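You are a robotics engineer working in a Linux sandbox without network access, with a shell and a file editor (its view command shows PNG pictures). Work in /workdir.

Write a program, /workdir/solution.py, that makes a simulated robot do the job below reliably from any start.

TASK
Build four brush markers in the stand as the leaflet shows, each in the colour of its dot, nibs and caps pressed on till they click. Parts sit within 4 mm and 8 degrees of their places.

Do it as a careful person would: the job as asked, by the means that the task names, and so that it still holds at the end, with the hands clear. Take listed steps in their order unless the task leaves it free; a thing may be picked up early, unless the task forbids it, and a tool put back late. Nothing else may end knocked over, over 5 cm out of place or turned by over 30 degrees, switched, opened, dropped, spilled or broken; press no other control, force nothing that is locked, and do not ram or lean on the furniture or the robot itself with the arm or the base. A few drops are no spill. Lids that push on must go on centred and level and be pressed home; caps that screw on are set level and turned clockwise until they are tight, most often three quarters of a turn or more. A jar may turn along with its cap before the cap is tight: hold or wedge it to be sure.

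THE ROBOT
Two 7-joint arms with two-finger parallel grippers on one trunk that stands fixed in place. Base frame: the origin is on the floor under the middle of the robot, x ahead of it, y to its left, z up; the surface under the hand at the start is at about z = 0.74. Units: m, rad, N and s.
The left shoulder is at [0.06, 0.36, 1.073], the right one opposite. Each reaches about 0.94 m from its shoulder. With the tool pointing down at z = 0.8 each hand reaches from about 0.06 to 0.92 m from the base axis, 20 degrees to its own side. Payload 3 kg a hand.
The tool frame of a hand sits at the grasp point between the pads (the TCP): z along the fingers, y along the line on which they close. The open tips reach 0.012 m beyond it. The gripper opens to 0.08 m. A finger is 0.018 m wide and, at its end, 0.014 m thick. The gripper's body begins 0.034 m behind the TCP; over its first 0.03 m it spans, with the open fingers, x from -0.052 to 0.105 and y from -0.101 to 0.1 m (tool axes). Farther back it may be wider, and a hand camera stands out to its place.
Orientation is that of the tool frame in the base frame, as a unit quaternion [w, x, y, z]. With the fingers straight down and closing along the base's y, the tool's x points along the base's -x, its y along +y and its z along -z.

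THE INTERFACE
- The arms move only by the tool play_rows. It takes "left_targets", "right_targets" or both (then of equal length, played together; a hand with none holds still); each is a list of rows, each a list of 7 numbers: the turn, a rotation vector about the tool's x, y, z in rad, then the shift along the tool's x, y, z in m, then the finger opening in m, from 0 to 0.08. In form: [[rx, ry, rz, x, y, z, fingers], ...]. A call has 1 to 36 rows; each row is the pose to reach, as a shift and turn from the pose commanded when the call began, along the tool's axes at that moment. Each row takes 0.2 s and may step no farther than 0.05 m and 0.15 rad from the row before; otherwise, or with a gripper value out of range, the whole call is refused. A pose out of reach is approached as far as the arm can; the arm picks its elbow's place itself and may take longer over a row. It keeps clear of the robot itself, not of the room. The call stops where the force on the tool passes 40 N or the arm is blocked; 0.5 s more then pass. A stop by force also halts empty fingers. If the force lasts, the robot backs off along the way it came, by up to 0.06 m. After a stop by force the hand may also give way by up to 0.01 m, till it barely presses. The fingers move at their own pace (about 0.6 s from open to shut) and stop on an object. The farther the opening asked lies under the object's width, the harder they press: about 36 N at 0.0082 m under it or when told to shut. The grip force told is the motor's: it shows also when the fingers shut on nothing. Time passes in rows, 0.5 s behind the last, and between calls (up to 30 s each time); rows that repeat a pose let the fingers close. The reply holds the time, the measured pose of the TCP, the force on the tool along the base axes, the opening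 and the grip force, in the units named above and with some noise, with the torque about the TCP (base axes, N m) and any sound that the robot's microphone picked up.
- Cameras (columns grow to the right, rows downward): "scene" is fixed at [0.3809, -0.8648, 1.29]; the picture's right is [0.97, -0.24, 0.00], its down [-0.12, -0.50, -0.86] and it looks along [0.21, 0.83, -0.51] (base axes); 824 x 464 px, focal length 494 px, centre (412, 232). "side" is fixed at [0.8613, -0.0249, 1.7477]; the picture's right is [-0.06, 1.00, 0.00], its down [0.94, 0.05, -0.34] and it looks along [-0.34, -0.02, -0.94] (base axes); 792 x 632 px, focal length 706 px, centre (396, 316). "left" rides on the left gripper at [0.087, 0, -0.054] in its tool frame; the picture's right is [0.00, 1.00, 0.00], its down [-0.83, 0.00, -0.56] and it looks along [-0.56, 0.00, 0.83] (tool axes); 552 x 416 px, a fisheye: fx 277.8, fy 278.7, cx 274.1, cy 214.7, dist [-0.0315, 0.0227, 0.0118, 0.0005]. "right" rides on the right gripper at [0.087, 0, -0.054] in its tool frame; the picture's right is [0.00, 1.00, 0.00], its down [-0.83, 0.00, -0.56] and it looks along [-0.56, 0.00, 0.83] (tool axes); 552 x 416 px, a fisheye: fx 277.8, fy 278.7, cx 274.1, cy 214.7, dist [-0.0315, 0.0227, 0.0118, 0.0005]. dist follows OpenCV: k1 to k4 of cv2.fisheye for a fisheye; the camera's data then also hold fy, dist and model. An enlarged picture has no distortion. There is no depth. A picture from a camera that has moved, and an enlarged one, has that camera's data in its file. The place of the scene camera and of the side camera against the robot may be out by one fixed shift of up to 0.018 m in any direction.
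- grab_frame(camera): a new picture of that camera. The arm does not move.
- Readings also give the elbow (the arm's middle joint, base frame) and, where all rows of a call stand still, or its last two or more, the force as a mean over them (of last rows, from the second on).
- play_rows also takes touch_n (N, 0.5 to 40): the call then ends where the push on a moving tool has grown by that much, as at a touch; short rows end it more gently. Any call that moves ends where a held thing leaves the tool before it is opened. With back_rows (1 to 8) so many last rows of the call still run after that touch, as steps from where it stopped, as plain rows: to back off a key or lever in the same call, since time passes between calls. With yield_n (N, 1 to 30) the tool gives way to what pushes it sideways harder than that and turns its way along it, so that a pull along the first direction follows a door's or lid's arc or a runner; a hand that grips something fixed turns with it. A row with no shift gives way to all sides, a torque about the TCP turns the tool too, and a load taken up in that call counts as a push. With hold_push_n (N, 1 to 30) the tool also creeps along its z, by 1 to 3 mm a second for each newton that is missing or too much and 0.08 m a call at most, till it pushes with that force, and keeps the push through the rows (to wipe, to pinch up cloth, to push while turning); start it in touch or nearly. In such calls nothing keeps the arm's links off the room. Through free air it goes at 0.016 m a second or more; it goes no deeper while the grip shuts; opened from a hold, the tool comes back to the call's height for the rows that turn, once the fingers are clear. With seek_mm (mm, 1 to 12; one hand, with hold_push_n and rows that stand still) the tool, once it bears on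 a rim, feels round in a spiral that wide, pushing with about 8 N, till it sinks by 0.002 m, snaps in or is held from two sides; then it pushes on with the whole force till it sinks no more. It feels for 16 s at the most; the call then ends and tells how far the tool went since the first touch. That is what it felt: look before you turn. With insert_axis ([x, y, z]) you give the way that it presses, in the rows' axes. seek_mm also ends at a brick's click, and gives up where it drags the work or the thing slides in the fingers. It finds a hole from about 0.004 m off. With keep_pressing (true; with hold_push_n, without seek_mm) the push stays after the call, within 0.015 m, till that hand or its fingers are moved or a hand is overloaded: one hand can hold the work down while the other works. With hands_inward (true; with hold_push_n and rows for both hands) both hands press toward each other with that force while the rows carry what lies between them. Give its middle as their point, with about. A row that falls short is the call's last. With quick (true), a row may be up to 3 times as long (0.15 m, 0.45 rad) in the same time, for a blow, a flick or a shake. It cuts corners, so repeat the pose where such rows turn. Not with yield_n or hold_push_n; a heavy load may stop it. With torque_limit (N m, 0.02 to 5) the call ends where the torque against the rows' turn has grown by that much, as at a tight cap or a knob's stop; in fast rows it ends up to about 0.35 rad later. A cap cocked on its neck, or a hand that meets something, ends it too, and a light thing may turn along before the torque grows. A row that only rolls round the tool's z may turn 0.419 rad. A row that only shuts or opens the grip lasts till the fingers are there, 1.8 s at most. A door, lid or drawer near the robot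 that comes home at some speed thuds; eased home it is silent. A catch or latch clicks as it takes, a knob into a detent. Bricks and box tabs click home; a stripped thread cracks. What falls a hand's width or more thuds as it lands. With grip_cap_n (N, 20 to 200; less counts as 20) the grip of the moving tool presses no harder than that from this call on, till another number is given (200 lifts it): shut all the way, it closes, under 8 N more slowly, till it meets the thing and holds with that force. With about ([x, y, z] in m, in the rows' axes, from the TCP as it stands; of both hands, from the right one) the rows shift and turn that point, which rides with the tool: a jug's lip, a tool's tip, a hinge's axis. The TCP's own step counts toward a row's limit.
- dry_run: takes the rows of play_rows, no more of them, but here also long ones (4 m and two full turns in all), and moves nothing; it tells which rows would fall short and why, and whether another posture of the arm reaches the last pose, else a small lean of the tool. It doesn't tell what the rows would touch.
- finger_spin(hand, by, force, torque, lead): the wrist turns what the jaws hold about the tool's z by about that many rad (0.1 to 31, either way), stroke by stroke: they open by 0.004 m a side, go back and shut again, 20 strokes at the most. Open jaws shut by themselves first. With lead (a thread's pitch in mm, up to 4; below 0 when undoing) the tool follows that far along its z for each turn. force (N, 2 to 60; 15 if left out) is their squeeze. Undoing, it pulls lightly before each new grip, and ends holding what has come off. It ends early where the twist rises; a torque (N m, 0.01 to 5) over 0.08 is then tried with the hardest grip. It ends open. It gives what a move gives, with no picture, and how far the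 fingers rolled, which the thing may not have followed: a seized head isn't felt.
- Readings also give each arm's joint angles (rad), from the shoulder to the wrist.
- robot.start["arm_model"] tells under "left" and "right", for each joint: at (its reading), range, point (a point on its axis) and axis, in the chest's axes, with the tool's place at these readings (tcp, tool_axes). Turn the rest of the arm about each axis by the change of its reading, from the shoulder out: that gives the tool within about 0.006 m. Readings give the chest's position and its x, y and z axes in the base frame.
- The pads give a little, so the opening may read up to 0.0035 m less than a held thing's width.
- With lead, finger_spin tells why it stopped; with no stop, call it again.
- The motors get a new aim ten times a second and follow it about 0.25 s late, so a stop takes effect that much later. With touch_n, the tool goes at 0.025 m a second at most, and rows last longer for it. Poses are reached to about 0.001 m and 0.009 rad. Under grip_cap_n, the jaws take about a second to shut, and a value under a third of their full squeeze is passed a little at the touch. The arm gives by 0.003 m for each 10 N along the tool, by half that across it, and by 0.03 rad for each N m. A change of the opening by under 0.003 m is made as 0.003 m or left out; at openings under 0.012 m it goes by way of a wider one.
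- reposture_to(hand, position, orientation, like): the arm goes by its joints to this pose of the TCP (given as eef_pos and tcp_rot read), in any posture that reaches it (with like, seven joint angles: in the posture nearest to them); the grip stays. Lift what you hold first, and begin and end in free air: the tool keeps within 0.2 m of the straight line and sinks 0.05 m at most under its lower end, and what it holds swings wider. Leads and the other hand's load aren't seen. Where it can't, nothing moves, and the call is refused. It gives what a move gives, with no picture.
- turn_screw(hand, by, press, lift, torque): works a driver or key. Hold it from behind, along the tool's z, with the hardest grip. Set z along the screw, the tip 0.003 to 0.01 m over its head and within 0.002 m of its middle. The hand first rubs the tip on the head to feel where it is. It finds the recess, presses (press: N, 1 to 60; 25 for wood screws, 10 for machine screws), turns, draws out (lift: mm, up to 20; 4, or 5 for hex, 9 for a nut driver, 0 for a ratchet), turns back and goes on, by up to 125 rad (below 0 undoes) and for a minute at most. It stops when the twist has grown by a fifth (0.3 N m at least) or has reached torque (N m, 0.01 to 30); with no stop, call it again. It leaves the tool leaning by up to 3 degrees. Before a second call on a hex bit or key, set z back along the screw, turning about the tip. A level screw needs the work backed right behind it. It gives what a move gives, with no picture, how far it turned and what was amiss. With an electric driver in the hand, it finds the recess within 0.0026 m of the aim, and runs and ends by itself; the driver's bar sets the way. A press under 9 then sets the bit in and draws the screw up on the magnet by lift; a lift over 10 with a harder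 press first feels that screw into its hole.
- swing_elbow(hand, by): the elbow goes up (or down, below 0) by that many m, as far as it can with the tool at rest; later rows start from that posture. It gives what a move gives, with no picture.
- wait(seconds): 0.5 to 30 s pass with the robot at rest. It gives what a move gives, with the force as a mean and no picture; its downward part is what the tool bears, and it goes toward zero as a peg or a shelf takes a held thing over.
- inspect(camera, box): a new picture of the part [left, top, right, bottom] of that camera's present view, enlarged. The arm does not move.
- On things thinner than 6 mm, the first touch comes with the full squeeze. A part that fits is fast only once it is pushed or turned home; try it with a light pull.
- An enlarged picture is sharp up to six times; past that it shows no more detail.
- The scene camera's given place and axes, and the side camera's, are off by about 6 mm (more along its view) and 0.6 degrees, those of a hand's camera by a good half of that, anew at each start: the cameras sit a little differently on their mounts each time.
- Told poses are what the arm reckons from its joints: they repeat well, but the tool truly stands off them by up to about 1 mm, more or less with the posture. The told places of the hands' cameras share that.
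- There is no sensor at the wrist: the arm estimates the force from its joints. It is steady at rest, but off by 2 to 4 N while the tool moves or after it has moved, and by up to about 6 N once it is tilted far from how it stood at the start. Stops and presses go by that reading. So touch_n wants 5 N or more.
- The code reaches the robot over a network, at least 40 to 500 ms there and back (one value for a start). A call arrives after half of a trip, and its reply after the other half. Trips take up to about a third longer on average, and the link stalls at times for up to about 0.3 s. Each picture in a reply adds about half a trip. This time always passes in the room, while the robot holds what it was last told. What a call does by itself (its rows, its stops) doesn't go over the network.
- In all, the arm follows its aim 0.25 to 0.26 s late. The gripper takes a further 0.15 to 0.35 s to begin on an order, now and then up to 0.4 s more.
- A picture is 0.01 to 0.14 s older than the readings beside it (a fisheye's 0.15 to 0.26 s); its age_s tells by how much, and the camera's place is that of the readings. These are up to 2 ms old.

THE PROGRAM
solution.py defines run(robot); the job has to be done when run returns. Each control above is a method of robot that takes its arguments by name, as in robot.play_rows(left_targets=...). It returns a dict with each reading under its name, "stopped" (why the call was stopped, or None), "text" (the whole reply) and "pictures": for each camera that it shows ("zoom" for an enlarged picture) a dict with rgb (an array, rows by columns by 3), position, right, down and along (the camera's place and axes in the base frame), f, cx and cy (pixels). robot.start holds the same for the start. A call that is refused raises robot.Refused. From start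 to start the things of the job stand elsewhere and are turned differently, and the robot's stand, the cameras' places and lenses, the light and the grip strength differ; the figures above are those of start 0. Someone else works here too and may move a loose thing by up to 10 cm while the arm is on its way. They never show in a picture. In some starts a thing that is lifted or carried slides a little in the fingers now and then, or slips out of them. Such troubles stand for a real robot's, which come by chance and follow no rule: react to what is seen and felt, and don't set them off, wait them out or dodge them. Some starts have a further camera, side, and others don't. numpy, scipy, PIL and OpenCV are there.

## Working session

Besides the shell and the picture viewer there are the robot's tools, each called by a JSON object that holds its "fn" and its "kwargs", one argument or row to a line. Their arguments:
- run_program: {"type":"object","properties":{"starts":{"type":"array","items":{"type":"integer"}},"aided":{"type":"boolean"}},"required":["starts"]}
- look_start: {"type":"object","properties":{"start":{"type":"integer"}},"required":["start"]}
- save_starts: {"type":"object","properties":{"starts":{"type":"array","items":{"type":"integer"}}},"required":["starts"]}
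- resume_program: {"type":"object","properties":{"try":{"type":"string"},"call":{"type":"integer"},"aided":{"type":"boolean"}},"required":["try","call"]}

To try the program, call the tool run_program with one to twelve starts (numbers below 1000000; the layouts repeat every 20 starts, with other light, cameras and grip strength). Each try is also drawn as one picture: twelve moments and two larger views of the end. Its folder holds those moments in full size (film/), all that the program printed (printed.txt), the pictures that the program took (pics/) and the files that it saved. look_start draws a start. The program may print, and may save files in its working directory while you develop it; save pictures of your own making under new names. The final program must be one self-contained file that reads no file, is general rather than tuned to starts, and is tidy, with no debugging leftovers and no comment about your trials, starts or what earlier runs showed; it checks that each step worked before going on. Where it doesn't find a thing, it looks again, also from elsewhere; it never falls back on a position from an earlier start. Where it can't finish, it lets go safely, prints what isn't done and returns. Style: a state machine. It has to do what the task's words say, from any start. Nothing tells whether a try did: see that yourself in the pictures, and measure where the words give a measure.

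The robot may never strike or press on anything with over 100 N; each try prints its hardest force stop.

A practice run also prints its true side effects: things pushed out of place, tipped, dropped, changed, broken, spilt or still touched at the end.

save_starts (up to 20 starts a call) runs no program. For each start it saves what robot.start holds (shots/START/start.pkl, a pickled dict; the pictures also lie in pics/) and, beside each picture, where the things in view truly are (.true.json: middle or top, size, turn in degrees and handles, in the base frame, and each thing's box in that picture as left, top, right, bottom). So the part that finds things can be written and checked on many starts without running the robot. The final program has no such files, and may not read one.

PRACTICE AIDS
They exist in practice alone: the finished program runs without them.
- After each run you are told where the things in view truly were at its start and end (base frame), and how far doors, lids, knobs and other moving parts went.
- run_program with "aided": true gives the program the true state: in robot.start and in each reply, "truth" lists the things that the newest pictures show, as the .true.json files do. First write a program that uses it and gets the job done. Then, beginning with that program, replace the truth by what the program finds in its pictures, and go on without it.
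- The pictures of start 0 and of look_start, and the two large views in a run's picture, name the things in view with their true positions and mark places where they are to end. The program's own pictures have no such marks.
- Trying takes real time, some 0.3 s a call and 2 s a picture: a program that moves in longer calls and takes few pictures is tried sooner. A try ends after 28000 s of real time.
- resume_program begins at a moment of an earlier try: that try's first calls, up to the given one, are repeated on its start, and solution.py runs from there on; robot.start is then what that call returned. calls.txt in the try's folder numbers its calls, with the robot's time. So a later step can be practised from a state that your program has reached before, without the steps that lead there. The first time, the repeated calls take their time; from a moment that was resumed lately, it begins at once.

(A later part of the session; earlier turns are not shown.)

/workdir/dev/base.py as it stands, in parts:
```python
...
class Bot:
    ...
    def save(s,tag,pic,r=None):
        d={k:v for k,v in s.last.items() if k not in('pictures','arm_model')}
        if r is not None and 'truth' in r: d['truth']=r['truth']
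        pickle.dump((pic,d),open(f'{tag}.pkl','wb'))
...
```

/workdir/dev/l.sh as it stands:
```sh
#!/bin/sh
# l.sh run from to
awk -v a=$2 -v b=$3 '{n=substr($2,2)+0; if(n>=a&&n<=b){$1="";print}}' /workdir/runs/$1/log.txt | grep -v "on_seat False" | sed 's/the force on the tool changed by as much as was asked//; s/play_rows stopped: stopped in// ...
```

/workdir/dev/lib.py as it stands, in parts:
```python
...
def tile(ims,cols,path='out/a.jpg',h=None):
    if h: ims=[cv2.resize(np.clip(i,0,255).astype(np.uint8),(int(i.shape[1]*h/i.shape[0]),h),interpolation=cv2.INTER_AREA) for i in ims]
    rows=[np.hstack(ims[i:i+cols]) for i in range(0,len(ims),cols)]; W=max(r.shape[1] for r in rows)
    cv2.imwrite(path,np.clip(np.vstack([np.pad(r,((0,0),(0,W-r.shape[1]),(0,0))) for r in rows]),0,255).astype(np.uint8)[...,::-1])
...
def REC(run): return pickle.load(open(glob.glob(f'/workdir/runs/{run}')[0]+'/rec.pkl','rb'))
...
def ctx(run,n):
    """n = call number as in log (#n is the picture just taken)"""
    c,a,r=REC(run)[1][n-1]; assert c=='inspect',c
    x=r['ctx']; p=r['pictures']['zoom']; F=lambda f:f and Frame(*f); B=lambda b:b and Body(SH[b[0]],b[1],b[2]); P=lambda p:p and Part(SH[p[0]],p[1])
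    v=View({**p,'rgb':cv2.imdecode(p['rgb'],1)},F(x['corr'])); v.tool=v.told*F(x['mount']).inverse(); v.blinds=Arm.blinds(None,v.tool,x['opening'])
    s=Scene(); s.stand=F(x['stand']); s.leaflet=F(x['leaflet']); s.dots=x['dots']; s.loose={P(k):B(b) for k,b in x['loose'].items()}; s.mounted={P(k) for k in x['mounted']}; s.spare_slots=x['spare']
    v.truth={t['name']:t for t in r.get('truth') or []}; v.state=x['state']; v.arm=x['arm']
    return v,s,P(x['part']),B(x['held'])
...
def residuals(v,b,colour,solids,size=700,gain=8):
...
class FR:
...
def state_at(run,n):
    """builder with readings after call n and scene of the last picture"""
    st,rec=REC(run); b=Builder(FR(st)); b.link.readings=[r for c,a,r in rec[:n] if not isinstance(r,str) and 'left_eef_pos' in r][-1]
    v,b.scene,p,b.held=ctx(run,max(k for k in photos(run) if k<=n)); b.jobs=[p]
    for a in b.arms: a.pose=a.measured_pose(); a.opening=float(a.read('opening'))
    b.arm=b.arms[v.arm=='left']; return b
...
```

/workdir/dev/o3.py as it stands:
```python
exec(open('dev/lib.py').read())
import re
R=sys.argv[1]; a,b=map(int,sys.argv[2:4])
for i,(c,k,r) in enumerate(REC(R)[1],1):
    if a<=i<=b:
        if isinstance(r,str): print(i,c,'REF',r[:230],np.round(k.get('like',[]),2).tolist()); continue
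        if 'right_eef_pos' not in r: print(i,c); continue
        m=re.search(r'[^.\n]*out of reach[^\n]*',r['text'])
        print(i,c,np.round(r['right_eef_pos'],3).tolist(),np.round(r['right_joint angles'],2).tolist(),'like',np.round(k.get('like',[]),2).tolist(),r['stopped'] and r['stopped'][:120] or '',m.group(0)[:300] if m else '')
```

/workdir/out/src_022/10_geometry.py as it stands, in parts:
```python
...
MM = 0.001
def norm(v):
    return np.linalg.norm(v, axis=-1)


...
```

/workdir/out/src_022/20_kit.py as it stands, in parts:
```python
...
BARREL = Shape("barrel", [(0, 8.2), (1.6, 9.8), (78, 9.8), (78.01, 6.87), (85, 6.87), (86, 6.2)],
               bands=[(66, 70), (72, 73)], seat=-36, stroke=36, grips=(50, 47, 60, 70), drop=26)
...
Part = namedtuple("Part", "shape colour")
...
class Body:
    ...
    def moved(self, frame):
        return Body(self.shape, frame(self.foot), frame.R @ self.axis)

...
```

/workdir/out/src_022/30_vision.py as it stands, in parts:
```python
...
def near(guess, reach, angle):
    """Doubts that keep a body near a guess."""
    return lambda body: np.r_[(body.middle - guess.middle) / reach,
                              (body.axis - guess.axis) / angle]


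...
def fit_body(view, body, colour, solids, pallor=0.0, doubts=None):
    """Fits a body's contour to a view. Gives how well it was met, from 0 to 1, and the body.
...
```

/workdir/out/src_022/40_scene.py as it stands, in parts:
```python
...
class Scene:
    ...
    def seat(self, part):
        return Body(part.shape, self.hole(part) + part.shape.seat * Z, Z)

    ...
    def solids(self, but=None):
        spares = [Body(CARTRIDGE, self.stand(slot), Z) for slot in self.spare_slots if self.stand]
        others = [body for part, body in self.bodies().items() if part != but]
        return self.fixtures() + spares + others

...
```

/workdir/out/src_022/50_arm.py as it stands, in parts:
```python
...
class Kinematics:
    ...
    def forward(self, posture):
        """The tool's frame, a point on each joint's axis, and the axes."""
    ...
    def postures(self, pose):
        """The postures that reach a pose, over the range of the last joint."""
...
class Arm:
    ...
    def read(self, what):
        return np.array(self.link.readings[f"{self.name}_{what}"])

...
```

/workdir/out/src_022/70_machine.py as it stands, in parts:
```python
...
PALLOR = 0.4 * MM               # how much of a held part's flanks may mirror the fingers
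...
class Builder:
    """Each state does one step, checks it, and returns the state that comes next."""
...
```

```bash
cd /workdir; python3 dev/o3.py 022_start22 356 365 | cut -c1-150; sh dev/l.sh 022_start22 357 364 | cut -c1-500; echo; sh dev/l.sh 022_start4 298 326 | cut -c1-1500; echo; grep "held 0\|NEXT_PART" runs/022_start58/log.txt | sed -n '/#5[0-9][0-9]/,$p' | cut -c8-100 | head -32
```

```text
356 play_rows [0.491, 0.047, 0.903] [2.14, 1.12, -1.1, 2.31, 0.93, -0.07, 0.56] like []  
357 inspect
358 reposture_to [0.331, -0.219, 0.971] [2.41, 1.36, -1.97, 2.77, 1.06, 1.6, -0.64] like [2.4, 1.38, -1.97, 2.77, 1.07, 1.62, -0.65]  
359 play_rows [0.331, -0.218, 0.911] [2.41, 1.33, -1.78, 2.82, 1.24, 1.49, -0.66] like []  
360 inspect
361 play_rows [0.33, -0.219, 0.911] [2.41, 1.33, -1.78, 2.82, 1.24, 1.49, -0.66] like []  
362 play_rows [0.33, -0.219, 1.121] [2.33, 1.3, -2.32, 2.51, 0.74, 1.83, -0.62] like []  
363 reposture_to [0.496, -0.131, 0.869] [1.73, 0.51, -1.0, 2.43, -1.2, 0.66, -0.42] like [1.07, 0.28, -0.7, 2.53, -2.7, -0.43, -0.27] stopped (right h
364 play_rows [0.496, -0.13, 0.897] [1.78, 0.42, -1.04, 2.45, -1.21, 0.74, -0.48] like []  
365 reposture_to [0.324, -0.207, 0.911] [1.75, -1.36, -1.36, 2.82, -1.26, 1.52, 0.57] like [1.75, -1.38, -1.37, 2.82, -1.26, 1.54, 0.57]  
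 #357 on_seat True 0.94 [0.8, -0.7, 0.6]| #357 NEXT_PART pink nib| #357 LOCATE| #357 route r up 0.00 down 0.06 dq 1.7| #360 r saw pi.nib87 vs truth [0.4, 0.5, -0.2] 0deg| #360 CHOOSE| #360 APPROACH| #361 route r up 0.21 down 0.03 dq 3.4| #363 reposture_to stopped: stopped (right hand): the force on the tool passed its limit at 54 N (the readings are fro heard: None F [1.0, -5.1, 7.1]| #363 RECOVER pink nib the right arm was stopped (stopped (right hand): the force on the tool passed its limit at

 #298 refused reposture_to| #301 ALIGN| #303 held 0.87 tilt 57.0 st 19.6 bite 6.3 y -1.0 vs truth [1.1, -1.3, 1.3] -1deg| #303 seat 0.81 [1.1, -0.1, 0.2] held-seat [-0.2, -1.4, 39.5]| #305 held 0.93 tilt 56.9 st 19.6 bite 6.0 y -1.0 vs truth [0.5, -1.6, 1.2] 0deg| #305 seat 0.87 [1.2, -0.4, 0.5] held-seat [0.1, 0.6, 4.1]| #306 INSERT| #307 sink short 0.0 F [1.7, -1.2, 3.7]| #307 PRESS| #309 OUTOFREACH| #310 RELEASE| #312 CHECK| #313 on_seat True 0.97 [0.8, -0.8, 2.0]| #313 RECOVER teal nib it didn't click| #313 LOCATE| #313 route r up 0.03 down 0.00 dq 1.9| #316 r saw te.nib86 vs truth [1.5, 0.5, -1.3] 0deg| #316 CHOOSE| #316 on_seat True 0.86 [1.3, 0.4, 0.1]| #316 APPROACH| #317 route r up 0.00 down 0.00 dq 3.0| #320 confirm True te.nib92 vs truth [2.1, -0.9, 0.1] 0deg| #320 REACH_DOWN| #321 sink short 0.0 F [-0.2, 0.2, 1.6]| #321 GRASP| #321 on_seat True 0.92 [1.9, -1.0, 1.5]| #322 right got tilt 36.0 st 20.0 bite 12.0 y 0.0 open 0.0165 q [1.8, 0.7, -0.9, 2.4, 2.0, 0.0, -0.9]| #322 PRESS|

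#504 NEXT_PART purple cap 
#525     held 0.59 tilt 50.0 st 29.0 bite 9.0 y 0.0 
#551     held 0.6 tilt 50.0 st 29.0 bite 9.0 y -0.0 
#570     held 0.57 tilt 50.0 st 29.0 bite 9.0 y 0.0 
#589     held 0.64 tilt 50.1 st 29.1 bite 8.0 y 0.6 vs truth [-0.1, 0.3, 0.1] -1deg
#591     held 0.67 tilt 49.9 st 29.1 bite 8.0 y 0.6 vs truth [-0.5, 0.4, 0.1] -1deg
#599 NEXT_PART teal cap 
#618     held 0.44 tilt 50.0 st 29.0 bite 9.0 y 0.0 
#643     held 0.45 tilt 50.0 st 29.0 bite 9.0 y -0.0 
#668     held 0.47 tilt 50.0 st 29.0 bite 9.0 y 0.0 
#693     held 0.48 tilt 50.0 st 29.0 bite 9.0 y 0.0 
#718     held 0.56 tilt 50.0 st 29.0 bite 7.2 y -0.0 
#742     held 0.5 tilt 50.0 st 22.0 bite 9.0 y 0.0 
#766     held 0.6 tilt 50.1 st 21.7 bite 8.4 y 0.6 vs truth [-0.3, 0.7, 0.9] 0deg
#768     held 0.75 tilt 50.1 st 21.7 bite 8.2 y 0.6 vs truth [0.3, 0.2, 0.6] 0deg
#776 NEXT_PART yellow cap 
#790     held 0.86 tilt 50.1 st 28.6 bite 8.4 y 0.6 vs truth [0.4, 0.2, 0.8] 0deg
#792     held 0.83 tilt 50.1 st 28.7 bite 8.5 y 0.6 vs truth [0.4, 0.6, 0.1] 0deg
#804 NEXT_PART pink cap 
#820     held 0.9 tilt 51.0 st 27.7 bite 5.1 y 0.7 vs truth [-0.3, 0.4, 0.6] -0deg
#823     held 0.96 tilt 51.0 st 27.6 bite 4.6 y 0.6 vs truth [0.6, -0.0, 1.0] 0deg
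#825     held 0.92 tilt 51.0 st 27.6 bite 4.7 y 0.6 vs truth [0.7, 0.2, 1.0] 0deg
#838 NEXT_PART  
```

```bash
cd /workdir && python3 dev/o3.py 022_start4 307 310 | cut -c1-330; cat > dev/q1.py <<'E'
exec(open('dev/lib.py').read())
ims=[]
for n in (525,618,742):
    v,s,p,h=ctx('022_start58',n); e=h.moved(v.tool); sup,b=fit_body(v,e,p.colour,s.solids(),PALLOR,near(e,3*MM,.03)); print(n,sup)
    ims.append(residuals(v,b,p.colour,s.solids(),size=500,gain=3))
    if n==618: full=v.rgb
tile([full]+ims,4,h=400)
E
python3 dev/q1.py; cat > dev/q2.py <<'E'
exec(open('dev/lib.py').read())
O=[]
for R in [r[5:] for r in sorted(glob.glob('runs/01[679]*')+glob.glob('runs/022*'))]:
    st,rec=REC(R); b=Builder(FR(st)); last=st
    for i,(c,k,r) in enumerate(rec,1):
        if c=='reposture_to':
            h=k['hand']; K=b.arms[h=='left'].kinematics; q0=np.array(last[h+'_joint angles']); q=np.array(k['like'])
            P=np.array([K.forward(x)[0].p for x in np.linspace(q0,q,13)]); d=P[-1]-P[0]; t=np.clip((P-P[0])@d/max(d@d,1e-9),0,1)
            off=norm(P-P[0]-t[:,None]*d).max(); sink=min(P[0,2],P[-1,2])-P[:,2].min(); ref=isinstance(r,str)
            O.append((abs(q-q0).max(),off,sink,ref,0 if ref or r['stopped'] else abs(np.array(r[h+'_joint angles'])-q).max()))
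            if not ref and r['stopped'] and 'limit' in r['stopped']: print(R,i,O[-1])
        if not isinstance(r,str) and 'left_eef_pos' in r: last=r
O=np.array(O,float); np.save('out/q2.npy',O)
for j,n,bins in ((0,'dq',[0,.5,1,1.5,2,2.5,3,4,6]),(1,'off',[0,.03,.06,.1,.14,.17,.2,.25,.6]),(2,'sink',[-1,.01,.03,.05,.08,1])):
    print(n,' | '.join(f'{a}: n{m.sum()} ref{O[m,3].sum():.0f} dev{O[m,4].max(initial=0):.2f}' for a,c in zip(bins,bins[1:]) for m in [(O[:,j]>=a)&(O[:,j]<c)]))
E
timeout 500 python3 dev/q2.py
```

```text
307 play_rows [0.491, -0.108, 0.86] [1.95, 1.1, -1.13, 2.71, 0.05, -0.58, 1.31] like []  
308 play_rows [0.49, -0.11, 0.86] [1.95, 1.08, -1.12, 2.71, 0.07, -0.57, 1.28] like []  
309 play_rows [0.49, -0.11, 0.86] [1.95, 1.08, -1.12, 2.71, 0.07, -0.57, 1.28] like []  right hand out of reach, approached as far as the arm can: row 1 (row 1: joint 6 at its end (1 is at the shoulder); short by 0.003 m and 0.017 rad)
310 play_rows [0.49, -0.109, 0.86] [1.95, 1.08, -1.12, 2.71, 0.08, -0.56, 1.28] like []  
525 0.5888585689315287
618 0.454314191299845
742 0.546433572691407
022_start22 363 (np.float64(3.4437572094867956), np.float64(0.295242316694061), np.float64(0.032532772101154794), False, 0)
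dq 0: n490 ref23 dev0.25 | 0.5: n1234 ref72 dev0.82 | 1: n926 ref63 dev0.32 | 1.5: n602 ref139 dev0.25 | 2: n276 ref65 dev0.31 | 2.5: n133 ref20 dev0.23 | 3: n146 ref45 dev0.21 | 4: n17 ref3 dev0.26
off 0: n2028 ref135 dev0.32 | 0.03: n726 ref133 dev0.31 | 0.06: n510 ref65 dev0.82 | 0.1: n308 ref67 dev0.19 | 0.14: n131 ref23 dev0.17 | 0.17: n60 ref2 dev0.15 | 0.2: n38 ref4 dev0.09 | 0.25: n23 ref1 dev0.08
sink -1: n3236 ref348 dev0.82 | 0.01: n213 ref40 dev0.31 | 0.03: n122 ref15 dev0.15 | 0.05: n117 ref12 dev0.19 | 0.08: n136 ref15 dev0.15
```

View /workdir/out/a.jpg

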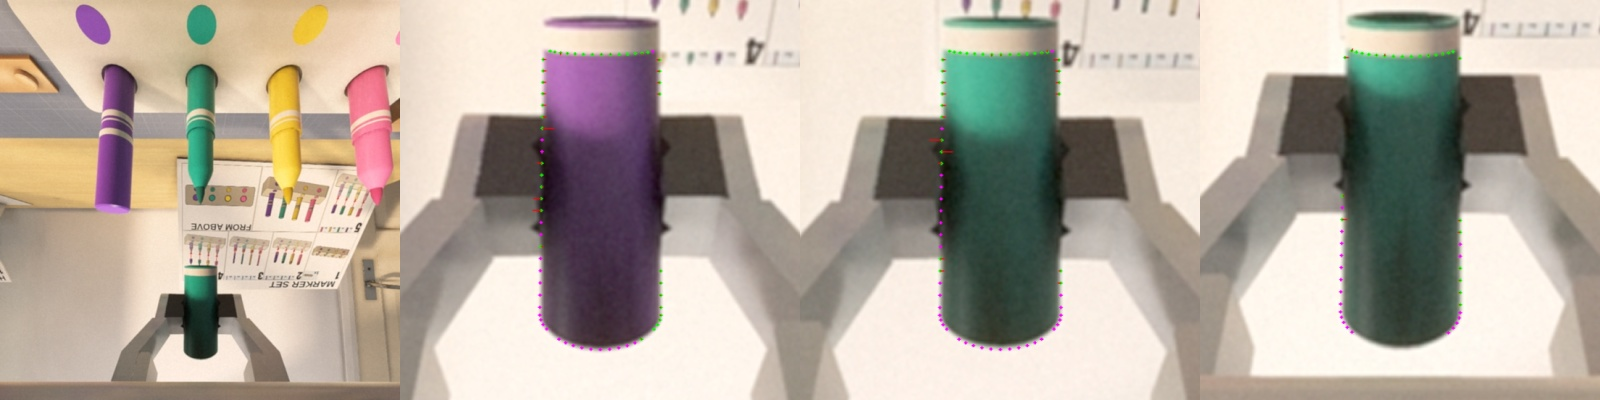

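```bash
cd /workdir; cat > dev/q1.py <<'E'
exec(open('dev/lib.py').read())
print(np.array(REC('022_start4')[0]['arm_model']['right']['range']).T)
ims=[]
for R,n in (('022_start35',505),('022_start75',463),('019_start68',579),('019_start66',553)):
    v,s,p,h=ctx(R,n); base=Part(BARREL,p.colour); so=s.solids(base)+[h.moved(v.tool)]; sup,b=fit_body(v,s.seat(base),p.colour,so); print(n,sup)
    ims.append(residuals(v,b,p.colour,so,size=500,gain=3))
tile(ims,4,h=400)
E
python3 dev/q1.py
```

```text
[[-2.8623 -1.7279 -2.8623  0.1047 -2.8623 -0.576  -3.6477]
 [ 2.8623  1.7279  2.8623  3.0369  2.8623  3.1241  2.0769]]
505 0.5008985370391369
463 0.5271132766786132
579 0.5282910451131004
553 0.5754772691924015
```

View /workdir/out/a.jpg

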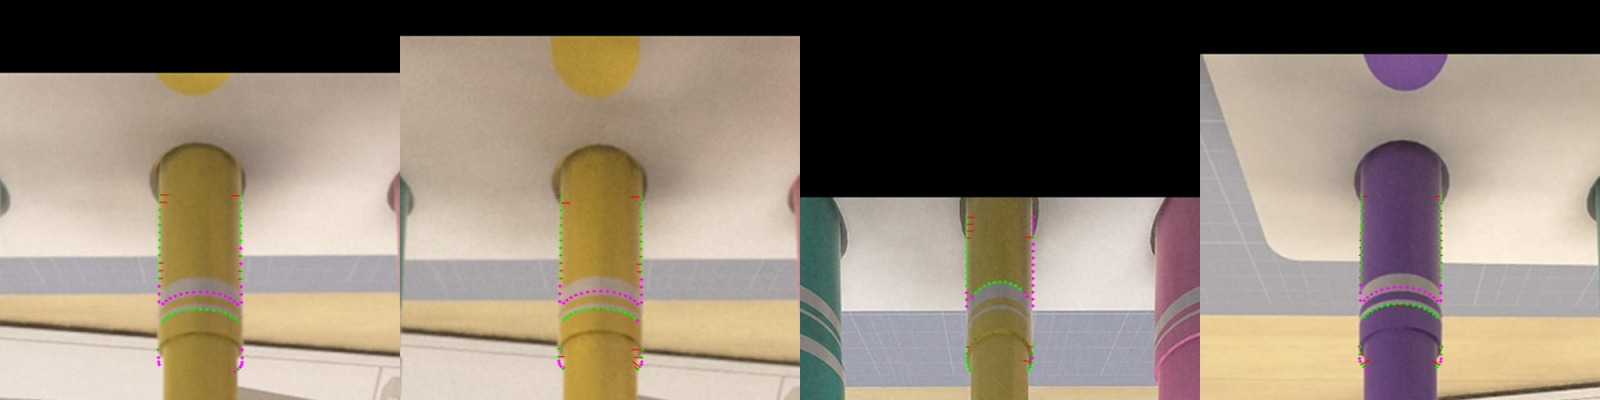

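```bash
cd /workdir && python3 dev/o3.py 022_start4 296 307 | cut -c1-150; cat > dev/q3.py <<'E'
exec(open('dev/lib.py').read())
b=state_at('022_start4',307); arm=b.arms[0]
P=arm.kinematics.postures(arm.pose); print(len(P)); print(P[P[:,5].argsort()][::max(len(P)//8,1)].round(2))
# how near the limits do real presses/inserts come?
lo,hi=np.array(REC('022_start4')[0]['arm_model']['right']['range']).T; O=[]
for R in [r[5:] for r in sorted(glob.glob('runs/01[79]*')+glob.glob('runs/022*'))]:
    o=[]
    for i,(c,k,r) in enumerate(REC(R)[1],1):
        if c=='play_rows' and k.get('touch_n') and not isinstance(r,str):
            h='left' if 'left_targets' in k else 'right'; q=np.array(r[h+'_joint angles']); m=np.minimum(q-lo,hi-q)
            if m.min()<.06: o.append(f'#{i} j{m.argmin()+1} {m.min():.2f}')
    if o: O.append(R[:3]+'_'+R[9:]+' '+' '.join(o))
print(' | '.join(O))
E
timeout 500 python3 dev/q3.py
```

```text
296 play_rows [0.345, -0.192, 0.808] [0.54, 0.23, -0.1, 2.57, 0.33, 0.9, 0.16] like []  
297 play_rows [0.344, -0.193, 1.018] [0.51, -0.26, -0.1, 2.47, 0.2, 1.47, 0.34] like []  
298 reposture_to REF it found no way there; nothing moved [2.48, 0.86, -1.65, 2.6, 1.4, 0.02, -0.3]
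299 reposture_to [0.388, -0.117, 0.828] [1.44, 0.28, -0.82, 2.54, 0.76, 0.73, 0.04] like [1.51, 0.3, -0.89, 2.53, 0.79, 0.74, 0.02]  
300 reposture_to [0.491, -0.109, 1.07] [2.48, 0.86, -1.65, 2.61, 1.37, 0.02, -0.28] like [2.48, 0.86, -1.65, 2.6, 1.4, 0.02, -0.3]  
301 play_rows [0.491, -0.109, 0.92] [1.86, 0.66, -0.98, 2.7, 0.66, -0.57, 0.48] like []  
302 play_rows [0.491, -0.109, 0.92] [1.86, 0.65, -0.98, 2.7, 0.66, -0.57, 0.48] like []  
303 inspect
304 play_rows [0.491, -0.108, 0.885] [1.89, 0.87, -1.03, 2.71, 0.38, -0.57, 0.87] like []  
305 inspect
306 play_rows [0.491, -0.109, 0.885] [1.89, 0.87, -1.04, 2.72, 0.36, -0.58, 0.89] like []  
307 play_rows [0.491, -0.108, 0.86] [1.95, 1.1, -1.13, 2.71, 0.05, -0.58, 1.31] like []  
114
[[-1.16 -0.93  1.92  2.33 -2.78  0.14 -2.3 ]
 [ 2.15  1.29 -1.15  2.35  2.69  0.16 -1.1 ]
 [ 1.94  0.82 -1.21  2.37 -2.6   0.18 -2.58]
 [ 2.21  1.4  -1.14  2.39  2.52  0.22 -0.83]
 [ 1.87  0.68 -1.18  2.41 -2.44  0.27 -2.86]
 [-0.85 -1.56  2.    2.43  2.38  0.33 -0.55]
 [-1.42 -0.48  2.09  2.46 -2.32  0.41 -3.14]
 [-2.07 -0.24  2.71  2.51 -2.27  0.63 -3.42]
 [-0.98  1.51  1.31  2.69 -2.76  1.6   1.81]]
017_60 #347 j6 0.04 | 017_62 #135 j6 0.03 | 017_71 #258 j6 -0.01 | 019_68 #158 j6 0.02 | 022_102 #142 j6 0.03 | 022_4 #307 j6 -0.01 | 022_58 #288 j6 0.04 #292 j6 0.02 | 022_84 #329 j6 0.00
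```

```bash
cd /workdir && wc -l src/*.py && cat src/50_arm.py
```

```text
  143 src/10_geometry.py
  215 src/20_kit.py
  402 src/30_vision.py
  169 src/40_scene.py
  338 src/50_arm.py
  232 src/60_plan.py
  529 src/70_machine.py
 2028 total
# ---------------------------------------------------------------- the robot

WIDE_OPEN = 0.08
FINGERTIP = 12 * MM
PAD = (9 * MM, 11.5 * MM)       # a pad's outer corner along the tool's x and z
TOUCH = 7                       # N
LINK_RADIUS = 0.06
BENDS = (0.6, 2.88)             # the elbow, short of full stretch and of folding onto the base
EASY_BEND = 2.3                 # up to here the wrist can turn freely without nearing the trunk
HAND_BLOCKS = [((-22, 22), (-104, 104), (-50, -34)), ((-28, 28), (-106, 106), (-112, -50)),
               ((-54, -28), (-17, 17), (-85, -48)), ((28, 88), (-8, 8), (-102, -72)),
               ((-45, 45), (-95, 60), (-190, -112))]
CAMERA_BLOCK = ((-14, 14), (-14, 14), (-31, -2))
TRUNK = Box(Frame(), (-300, 165), (-500, 500), (0, 1150))

Stop = namedtuple("Stop", "pose posture")
# Straight up by the rise, by the joints along the path, and straight down to the goal.
Leg = namedtuple("Leg", "rise path descent goal")


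class Setback(Exception):
    """A step didn't work out."""


def finger_blocks(opening):
    gap = opening / 2 / MM
    return [((-half, half), (side * (gap + inner), side * (gap + outer)), zs)
            for half, inner, outer, zs in ((9, 0, 14.5, (-7, 12)), (10, 1, 21, (-16, -7)),
                                           (11, 1, 26, (-34, -16))) for side in (-1, 1)]


def hand_axes(yaw, lean):
    """Fingers down, then leaning away from the camera's side, then turned about the vertical."""
    return turn(Z, yaw) @ turn(Y, 180 - lean)


def rotations(axis, angles):
    return Rotation.from_rotvec(np.outer(angles, axis))


def angle_about(axis, u, v):
    return np.arctan2(np.cross(u, v) @ axis, (u * v).sum(-1) - (u @ axis) * (v @ axis))


def two_turns(a, b, u, v, sign):
    """The angles about the square axes a and b that turn u into v, and whether there are any."""
    rest = (u * u).sum(-1) - (v @ a) ** 2 - (u @ b) ** 2
    between = (np.outer(v @ a, a) + np.outer(u @ b, b)
               + np.outer(sign * np.sqrt(np.maximum(rest, 0)), np.cross(a, b)))
    return angle_about(a, between, v), angle_about(b, u, between), rest >= 0


class Kinematics:
    """A seven-joint arm whose first three axes meet, as do its fifth and sixth."""

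    def __init__(self, model, chest):
        self.at = np.array(model["at"])
        self.low, self.high = (np.array(model["range"]) + [0.07, -0.07]).T
        self.low[3], self.high[3] = BENDS
        self.points = chest([*model["point"], model["tcp"]])
        self.axes = unit(np.array(model["axis"]) @ chest.R.T)
        self.tool = Rotation.from_matrix(chest.R @ np.array(model["tool_axes"]).T)

    def forward(self, posture):
        """The tool's frame, a point on each joint's axis, and the axes."""
        turns = Rotation.from_rotvec(self.axes * (posture - self.at)[:, None]).as_matrix()
        links = np.array(list(accumulate(turns, np.matmul)))
        offsets = np.einsum("nij,nj->ni", links, np.diff(self.points, axis=0))
        points = np.cumsum([self.points[0], *offsets], 0)
        return (Frame(points[7], links[6] @ self.tool.as_matrix()), points[:7],
                np.einsum("nij,nj->ni", links, self.axes))

    def slide(self, posture, pose):
        """The posture that this one slides into as the tool goes to a pose close by, or None."""
        for _ in range(20):
            tool, points, axes = self.forward(posture)
            miss = np.r_[pose.p - tool.p, Frame(R=pose.R @ tool.R.T).rotvec()]
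            if norm(miss) < 0.1 * MM:
                return posture
            slopes = np.c_[np.cross(axes, tool.p - points), axes]
            step = slopes @ np.linalg.solve(slopes.T @ slopes + 1e-3 * np.eye(6), miss)
            posture = np.clip(posture + step, self.low, self.high)
        return None

    def lifted(self, posture):
        """Postures from this one on that have the tool ever higher up, however it is turned."""
        for _ in range(40):
            tool, points, axes = self.forward(posture)
            yield Stop(tool, posture)
            upward = Z @ np.linalg.pinv(np.cross(axes, tool.p - points))
            posture = np.clip(posture + 0.02 * upward, self.low, self.high)

    def postures(self, pose):
        """The postures that reach a pose, over the range of the last joint."""
        axes = self.axes
        shoulder, _, _, elbow, wrist, _, flange, tcp = self.points
        roll, wrist_sign, shoulder_sign = grid(
            steps(self.low[6], self.high[6], 0.04) - self.at[6], (1, -1), (1, -1)).reshape(-1, 3).T
        whole = Rotation.from_matrix(pose.R) * self.tool.inv()
        reach = (rotations(axes[6], roll).apply(whole.inv().apply(shoulder - pose.p) + tcp - flange)
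                 + flange - wrist)
        fore, upper = wrist - elbow, shoulder - elbow
        cosine = (fore @ fore + upper @ upper - norm(reach) ** 2) / (2 * norm(fore) * norm(upper))
        bent = angle_about(axes[3], fore, upper)
        bend = bent - np.sign(bent) * np.arccos(np.clip(cosine, -1, 1))
        twist, nod, possible = two_turns(axes[4], axes[5], reach,
                                         rotations(axes[3], -bend).apply(upper) - fore, wrist_sign)
        for axis, angles in zip(axes[:2:-1], (roll, nod, twist, bend)):
            whole = whole * rotations(axis, -angles)
        swing, lift, _ = two_turns(axes[0], axes[1], axes[2], whole.apply(axes[2]), shoulder_sign)
        rest = rotations(axes[1], -lift) * rotations(axes[0], -swing) * whole
        spin = rest.as_rotvec() @ axes[2]
        angles = np.stack([swing, lift, spin, bend, twist, nod, roll], 1) + self.at
        angles = (angles - self.low) % (2 * np.pi) + self.low
        return angles[possible & (abs(cosine) < 1) & (angles < self.high).all(1)]

    def ranked(self, pose, like):
        """The postures for a pose, first those that are far from the limits and like another."""
        postures = self.postures(pose)
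        room = np.minimum(postures - self.low, self.high - postures) / [1, 1, 1, 2, 1, 1.5, 1]
        cost = (40 * (np.maximum(0.25 - room, 0) ** 2).sum(1) + 0.3 * postures[:, 2] ** 2
                + 0.15 * abs(postures - like).sum(1))
        return postures[cost.argsort()]


class Link:
    """The robot, with its latest readings and a count of the clicks that it has heard."""

    def __init__(self, robot):
        self.robot = robot
        self.readings = robot.start
        self.clicks = 0

    def call(self, control, **arguments):
        try:
            reply = getattr(self.robot, control)(**arguments)
        except self.robot.Refused as refusal:
            raise Setback(f"{control} was refused ({refusal})") from refusal
        if "left_eef_pos" in reply:
            self.readings = reply
        self.clicks += any(sound in str(reply.get("heard")) for sound in ("snap", "click"))
        return reply


class Arm:
    """One arm with its hand and camera. pose and opening are what it was last told."""

    def __init__(self, link, name):
        start = link.robot.start
        self.link, self.name = link, name
        chest = Frame(start["chest position"], np.array(start["chest axes"]).T)
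        self.kinematics = Kinematics(start["arm_model"][name], chest)
        self.shoulder = self.kinematics.points[0]
        self.pose = self.measured_pose()
        self.opening = WIDE_OPEN
        self.lens = start["pictures"][name]
        self.mount = self.pose.inverse() * camera_frame(self.lens)
        self.correction = Frame()   # how the camera sits on its mount
        self.datum = np.zeros(3)    # where this arm found the stand: the arms reckon a little apart
        self.shunned = []           # poses that haven't worked for the part at hand
        self.shell = lru_cache(self.shell)

    def read(self, what):
        return np.array(self.link.readings[f"{self.name}_{what}"])

    def measured_pose(self):
        return Frame(self.read("eef_pos"),
                     Rotation.from_quat(np.roll(self.read("tcp_rot"), -1)).as_matrix())

    def bearing(self, point):
        x, y, _ = point - self.shoulder
        return np.degrees(np.arctan2(y, x))

    def reaches(self, pose):
        return len(self.kinematics.postures(pose)) > 0

    def posture(self, pose, solids, rise=0.0):
        """A posture for the pose raised by so much, from which the hand can sink to the pose."""
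        if not self.may_go(pose, 0.012) or not self.may_go(pose.shifted(rise * Z), 0.012):
            return None
        kinematics, present = self.kinematics, self.read("joint angles")
        for midway in kinematics.ranked(pose.shifted(rise / 2 * Z), present)[:48:6]:
            low, high = (kinematics.slide(midway, pose.shifted(height * Z)) for height in (0, rise))
            if low is not None and high is not None and self.forearm_is_clear(low, solids, 0.012):
                return high
        return None

    def shell(self, opening):
        """The hand in pieces: points on each, the berth that it needs, its middle and radius."""
        pieces = [(Box(Frame(), *block), 3 * MM if i < 2 else 5 * MM, 0.8 * MM if i < 2 else 2 * MM)
                  for i, block in enumerate(finger_blocks(opening))]
        pieces += [(Box(self.mount, *CAMERA_BLOCK), 7 * MM, 8 * MM)]
        pieces += [(Box(Frame(), *block), 10 * MM, 5 * MM) for block in HAND_BLOCKS]
        return ([box.surface(pitch) for box, pitch, _ in pieces], [berth for _, _, berth in pieces],
                np.array([box.frame.p for box, _, _ in pieces]),
                np.array([norm(box.half) + berth for box, _, berth in pieces]))

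    def is_clear(self, pose, opening, solids, extra=0.0):
        """Whether the hand in that pose keeps its berth, and so much more, from the solids."""
        clouds, berths, middles, radii = self.shell(round(opening, 3))
        middles = pose(middles)
        return not any(solid.distance(pose(clouds[i])).min() < berths[i] + extra for solid in solids
                       for i in np.flatnonzero(solid.distance(middles) < radii + extra))

    def may_go(self, pose, margin):
        """Whether the hand keeps a margin from the trunk and from the shunned poses."""
        gaps = [pose.inverse() * other for other in self.shunned]
        return (self.is_clear(pose, WIDE_OPEN, [TRUNK], margin)
                and all(norm(gap.p) + 0.1 * norm(gap.rotvec()) > 3 * margin for gap in gaps))

    def forearm_is_clear(self, posture, solids, margin):
        _, joints, axes = self.kinematics.forward(posture)
        line = np.linspace(joints[4], joints[3], 9)
        points = np.vstack([line, line[:4] + 0.07 * axes[5], np.linspace(joints[4], joints[6], 4)])
        return all(solid.distance(points).min() > LINK_RADIUS + margin for solid in solids)

    def glide(self, goal, pace=0.025, rest=0, **options):
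        """Goes straight to the goal, slowing toward it. Gives why it stopped short, or None."""
        step = self.pose.inverse() * goal
        count = int(np.clip(np.ceil(max(norm(step.p) / pace, norm(step.rotvec()) / 0.07)), 1, 30))
        shares = 1 - np.r_[np.linspace(1, 0, count + 1)[1:], np.zeros(rest)] ** 1.8
        rows = [[*(share * step.rotvec()), *(share * step.p), self.opening] for share in shares]
        reply = self.link.call("play_rows", **{f"{self.name}_targets": np.array(rows).tolist()},
                               **options)
        stopped = reply["stopped"]
        if not stopped and "out of reach" in reply["text"]:
            stopped = "out of reach"
            self.shunned.append(goal)
        self.pose = self.measured_pose() if stopped else goal
        return stopped

    def move(self, goal, **options):
        if stopped := self.glide(goal, **options):
            raise Setback(f"the {self.name} arm was stopped ({stopped})")

    def set_fingers(self, opening):
        if abs(opening - self.opening) > MM:
            self.opening = opening
            self.glide(self.pose, rest=3)

    def is_empty(self):
        """Whether the fingers, given time to close, have shut on nothing."""
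        self.link.call("wait", seconds=1)
        return self.read("opening") < 2.5 * MM

    def passes(self, posture, solids, held, margin):
        """Whether the hand, the forearm and the held part keep a margin from the solids."""
        pose = self.kinematics.forward(posture)[0]
        load = held and pose(held.surface())
        return (self.is_clear(pose, float(self.read("opening")), solids, margin)
                and self.may_go(pose, margin) and self.forearm_is_clear(posture, solids, margin)
                and all(solid.distance(load).min() > 2 * margin for solid in solids if held))

    def leg(self, start, end, solids, held):
        """The lowest clear way from one stop to another, or None."""
        def climbs(pose, posture):
            yield 0, posture
            for rise in np.arange(0.03, 0.28, 0.03):
                raised = pose.shifted(rise * Z)
                posture = self.kinematics.slide(posture, raised)
                if posture is None or not self.is_clear(raised, opening, solids, -2.5 * MM):
                    return
                yield rise, posture

        opening = float(self.read("opening"))
        ways = sorted(product(climbs(*start), climbs(*end)), key=lambda way: way[0][0] + way[1][0])
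        for widest, ((rise, first), (descent, last)) in product((18 * MM, 6 * MM), ways):
            path = np.linspace(first, last, 2 + int(norm(last - first) / 0.05))
            margins = np.minimum(0.03 * np.minimum(norm(path - first), norm(path - last)), widest)
            scattered = sorted(range(1, len(path) - 1), key=lambda i: 0.618 * i % 1)
            if all(self.passes(path[i], solids, held, margins[i]) for i in scattered):
                return Leg(rise, path, descent, end.pose)
        return None

    def route(self, start, end, solids, held, height, depth=3):
        """The legs of a clear way, if need be through stops at that height or above, or None."""
        if leg := self.leg(start, end, solids, held):
            return [leg]
        middle = (start.posture + end.posture) / 2
        middle[3] = min(middle[3], EASY_BEND)
        via = next((stop for stop in self.kinematics.lifted(middle) if stop.pose.p[2] > height
                    and self.passes(stop.posture, solids, held, 0.04)), None)
        if not (via and depth):
            return None
        there = self.route(start, via, solids, held, height, depth - 1)
        onward = there and self.route(via, end, solids, held, height, depth - 1)
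        return onward and there + onward

    def follow(self, path):
        """Goes by the joints along a path, in halves where the robot won't take it whole."""
        goal = self.kinematics.forward(path[-1])[0]
        try:
            stopped = self.link.call(
                "reposture_to", hand=self.name, position=goal.p.tolist(), like=path[-1].tolist(),
                orientation=np.roll(Rotation.from_matrix(goal.R).as_quat(), 1).tolist())["stopped"]
        except Setback:
            if len(path) < 6:
                self.move(goal)
            else:
                self.follow(path[:len(path) // 2 + 1])
                self.follow(path[len(path) // 2:])
            return
        self.pose = self.measured_pose() if stopped else goal
        if stopped:
            raise Setback(f"the {self.name} arm was stopped ({stopped})")

    def travel(self, goal, posture, solids, held=None):
        start, end = Stop(self.pose, self.read("joint angles")), Stop(goal, posture)
        height = max(self.pose.p[2], goal.p[2]) + 0.1
        legs = posture is not None and self.route(start, end, solids, held, height)
        if not legs:
            raise Setback(f"the {self.name} arm has no clear way")
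        for leg in legs:
            if leg.rise:
                self.move(self.pose.shifted(leg.rise * Z))
            self.follow(leg.path)
            if leg.descent:
                self.move(leg.goal)

    def blinds(self, pose, opening):
        return [Box(pose, *block) for block in finger_blocks(opening) + HAND_BLOCKS[:2]]

    def photograph(self, point, radius):
        """An enlarged picture of what lies within the radius of a point."""
        lens = self.lens
        middle = (self.pose * self.mount).local(point)
        rim = middle + radius * np.array([-X, -Y, X, Y])
        angles = np.arctan2(norm(rim[:, :2]), rim[:, 2])
        spread = angles * np.polyval([*lens["dist"][::-1], 1], angles ** 2)
        pixels = [lens["cx"], lens["cy"]] + lens["f"] * spread[:, None] * unit(rim[:, :2])
        box = np.clip(pixels[range(4), (0, 1, 0, 1)], 0, lens["rgb"].shape[1::-1] * 2)
        reply = self.link.call("inspect", camera=self.name, box=box.astype(int).tolist())
        view = View(reply["pictures"]["zoom"], self.correction)
        view.tool = view.told * self.mount.inverse()
        view.blinds = self.blinds(view.tool, self.read("opening"))
        return view
```

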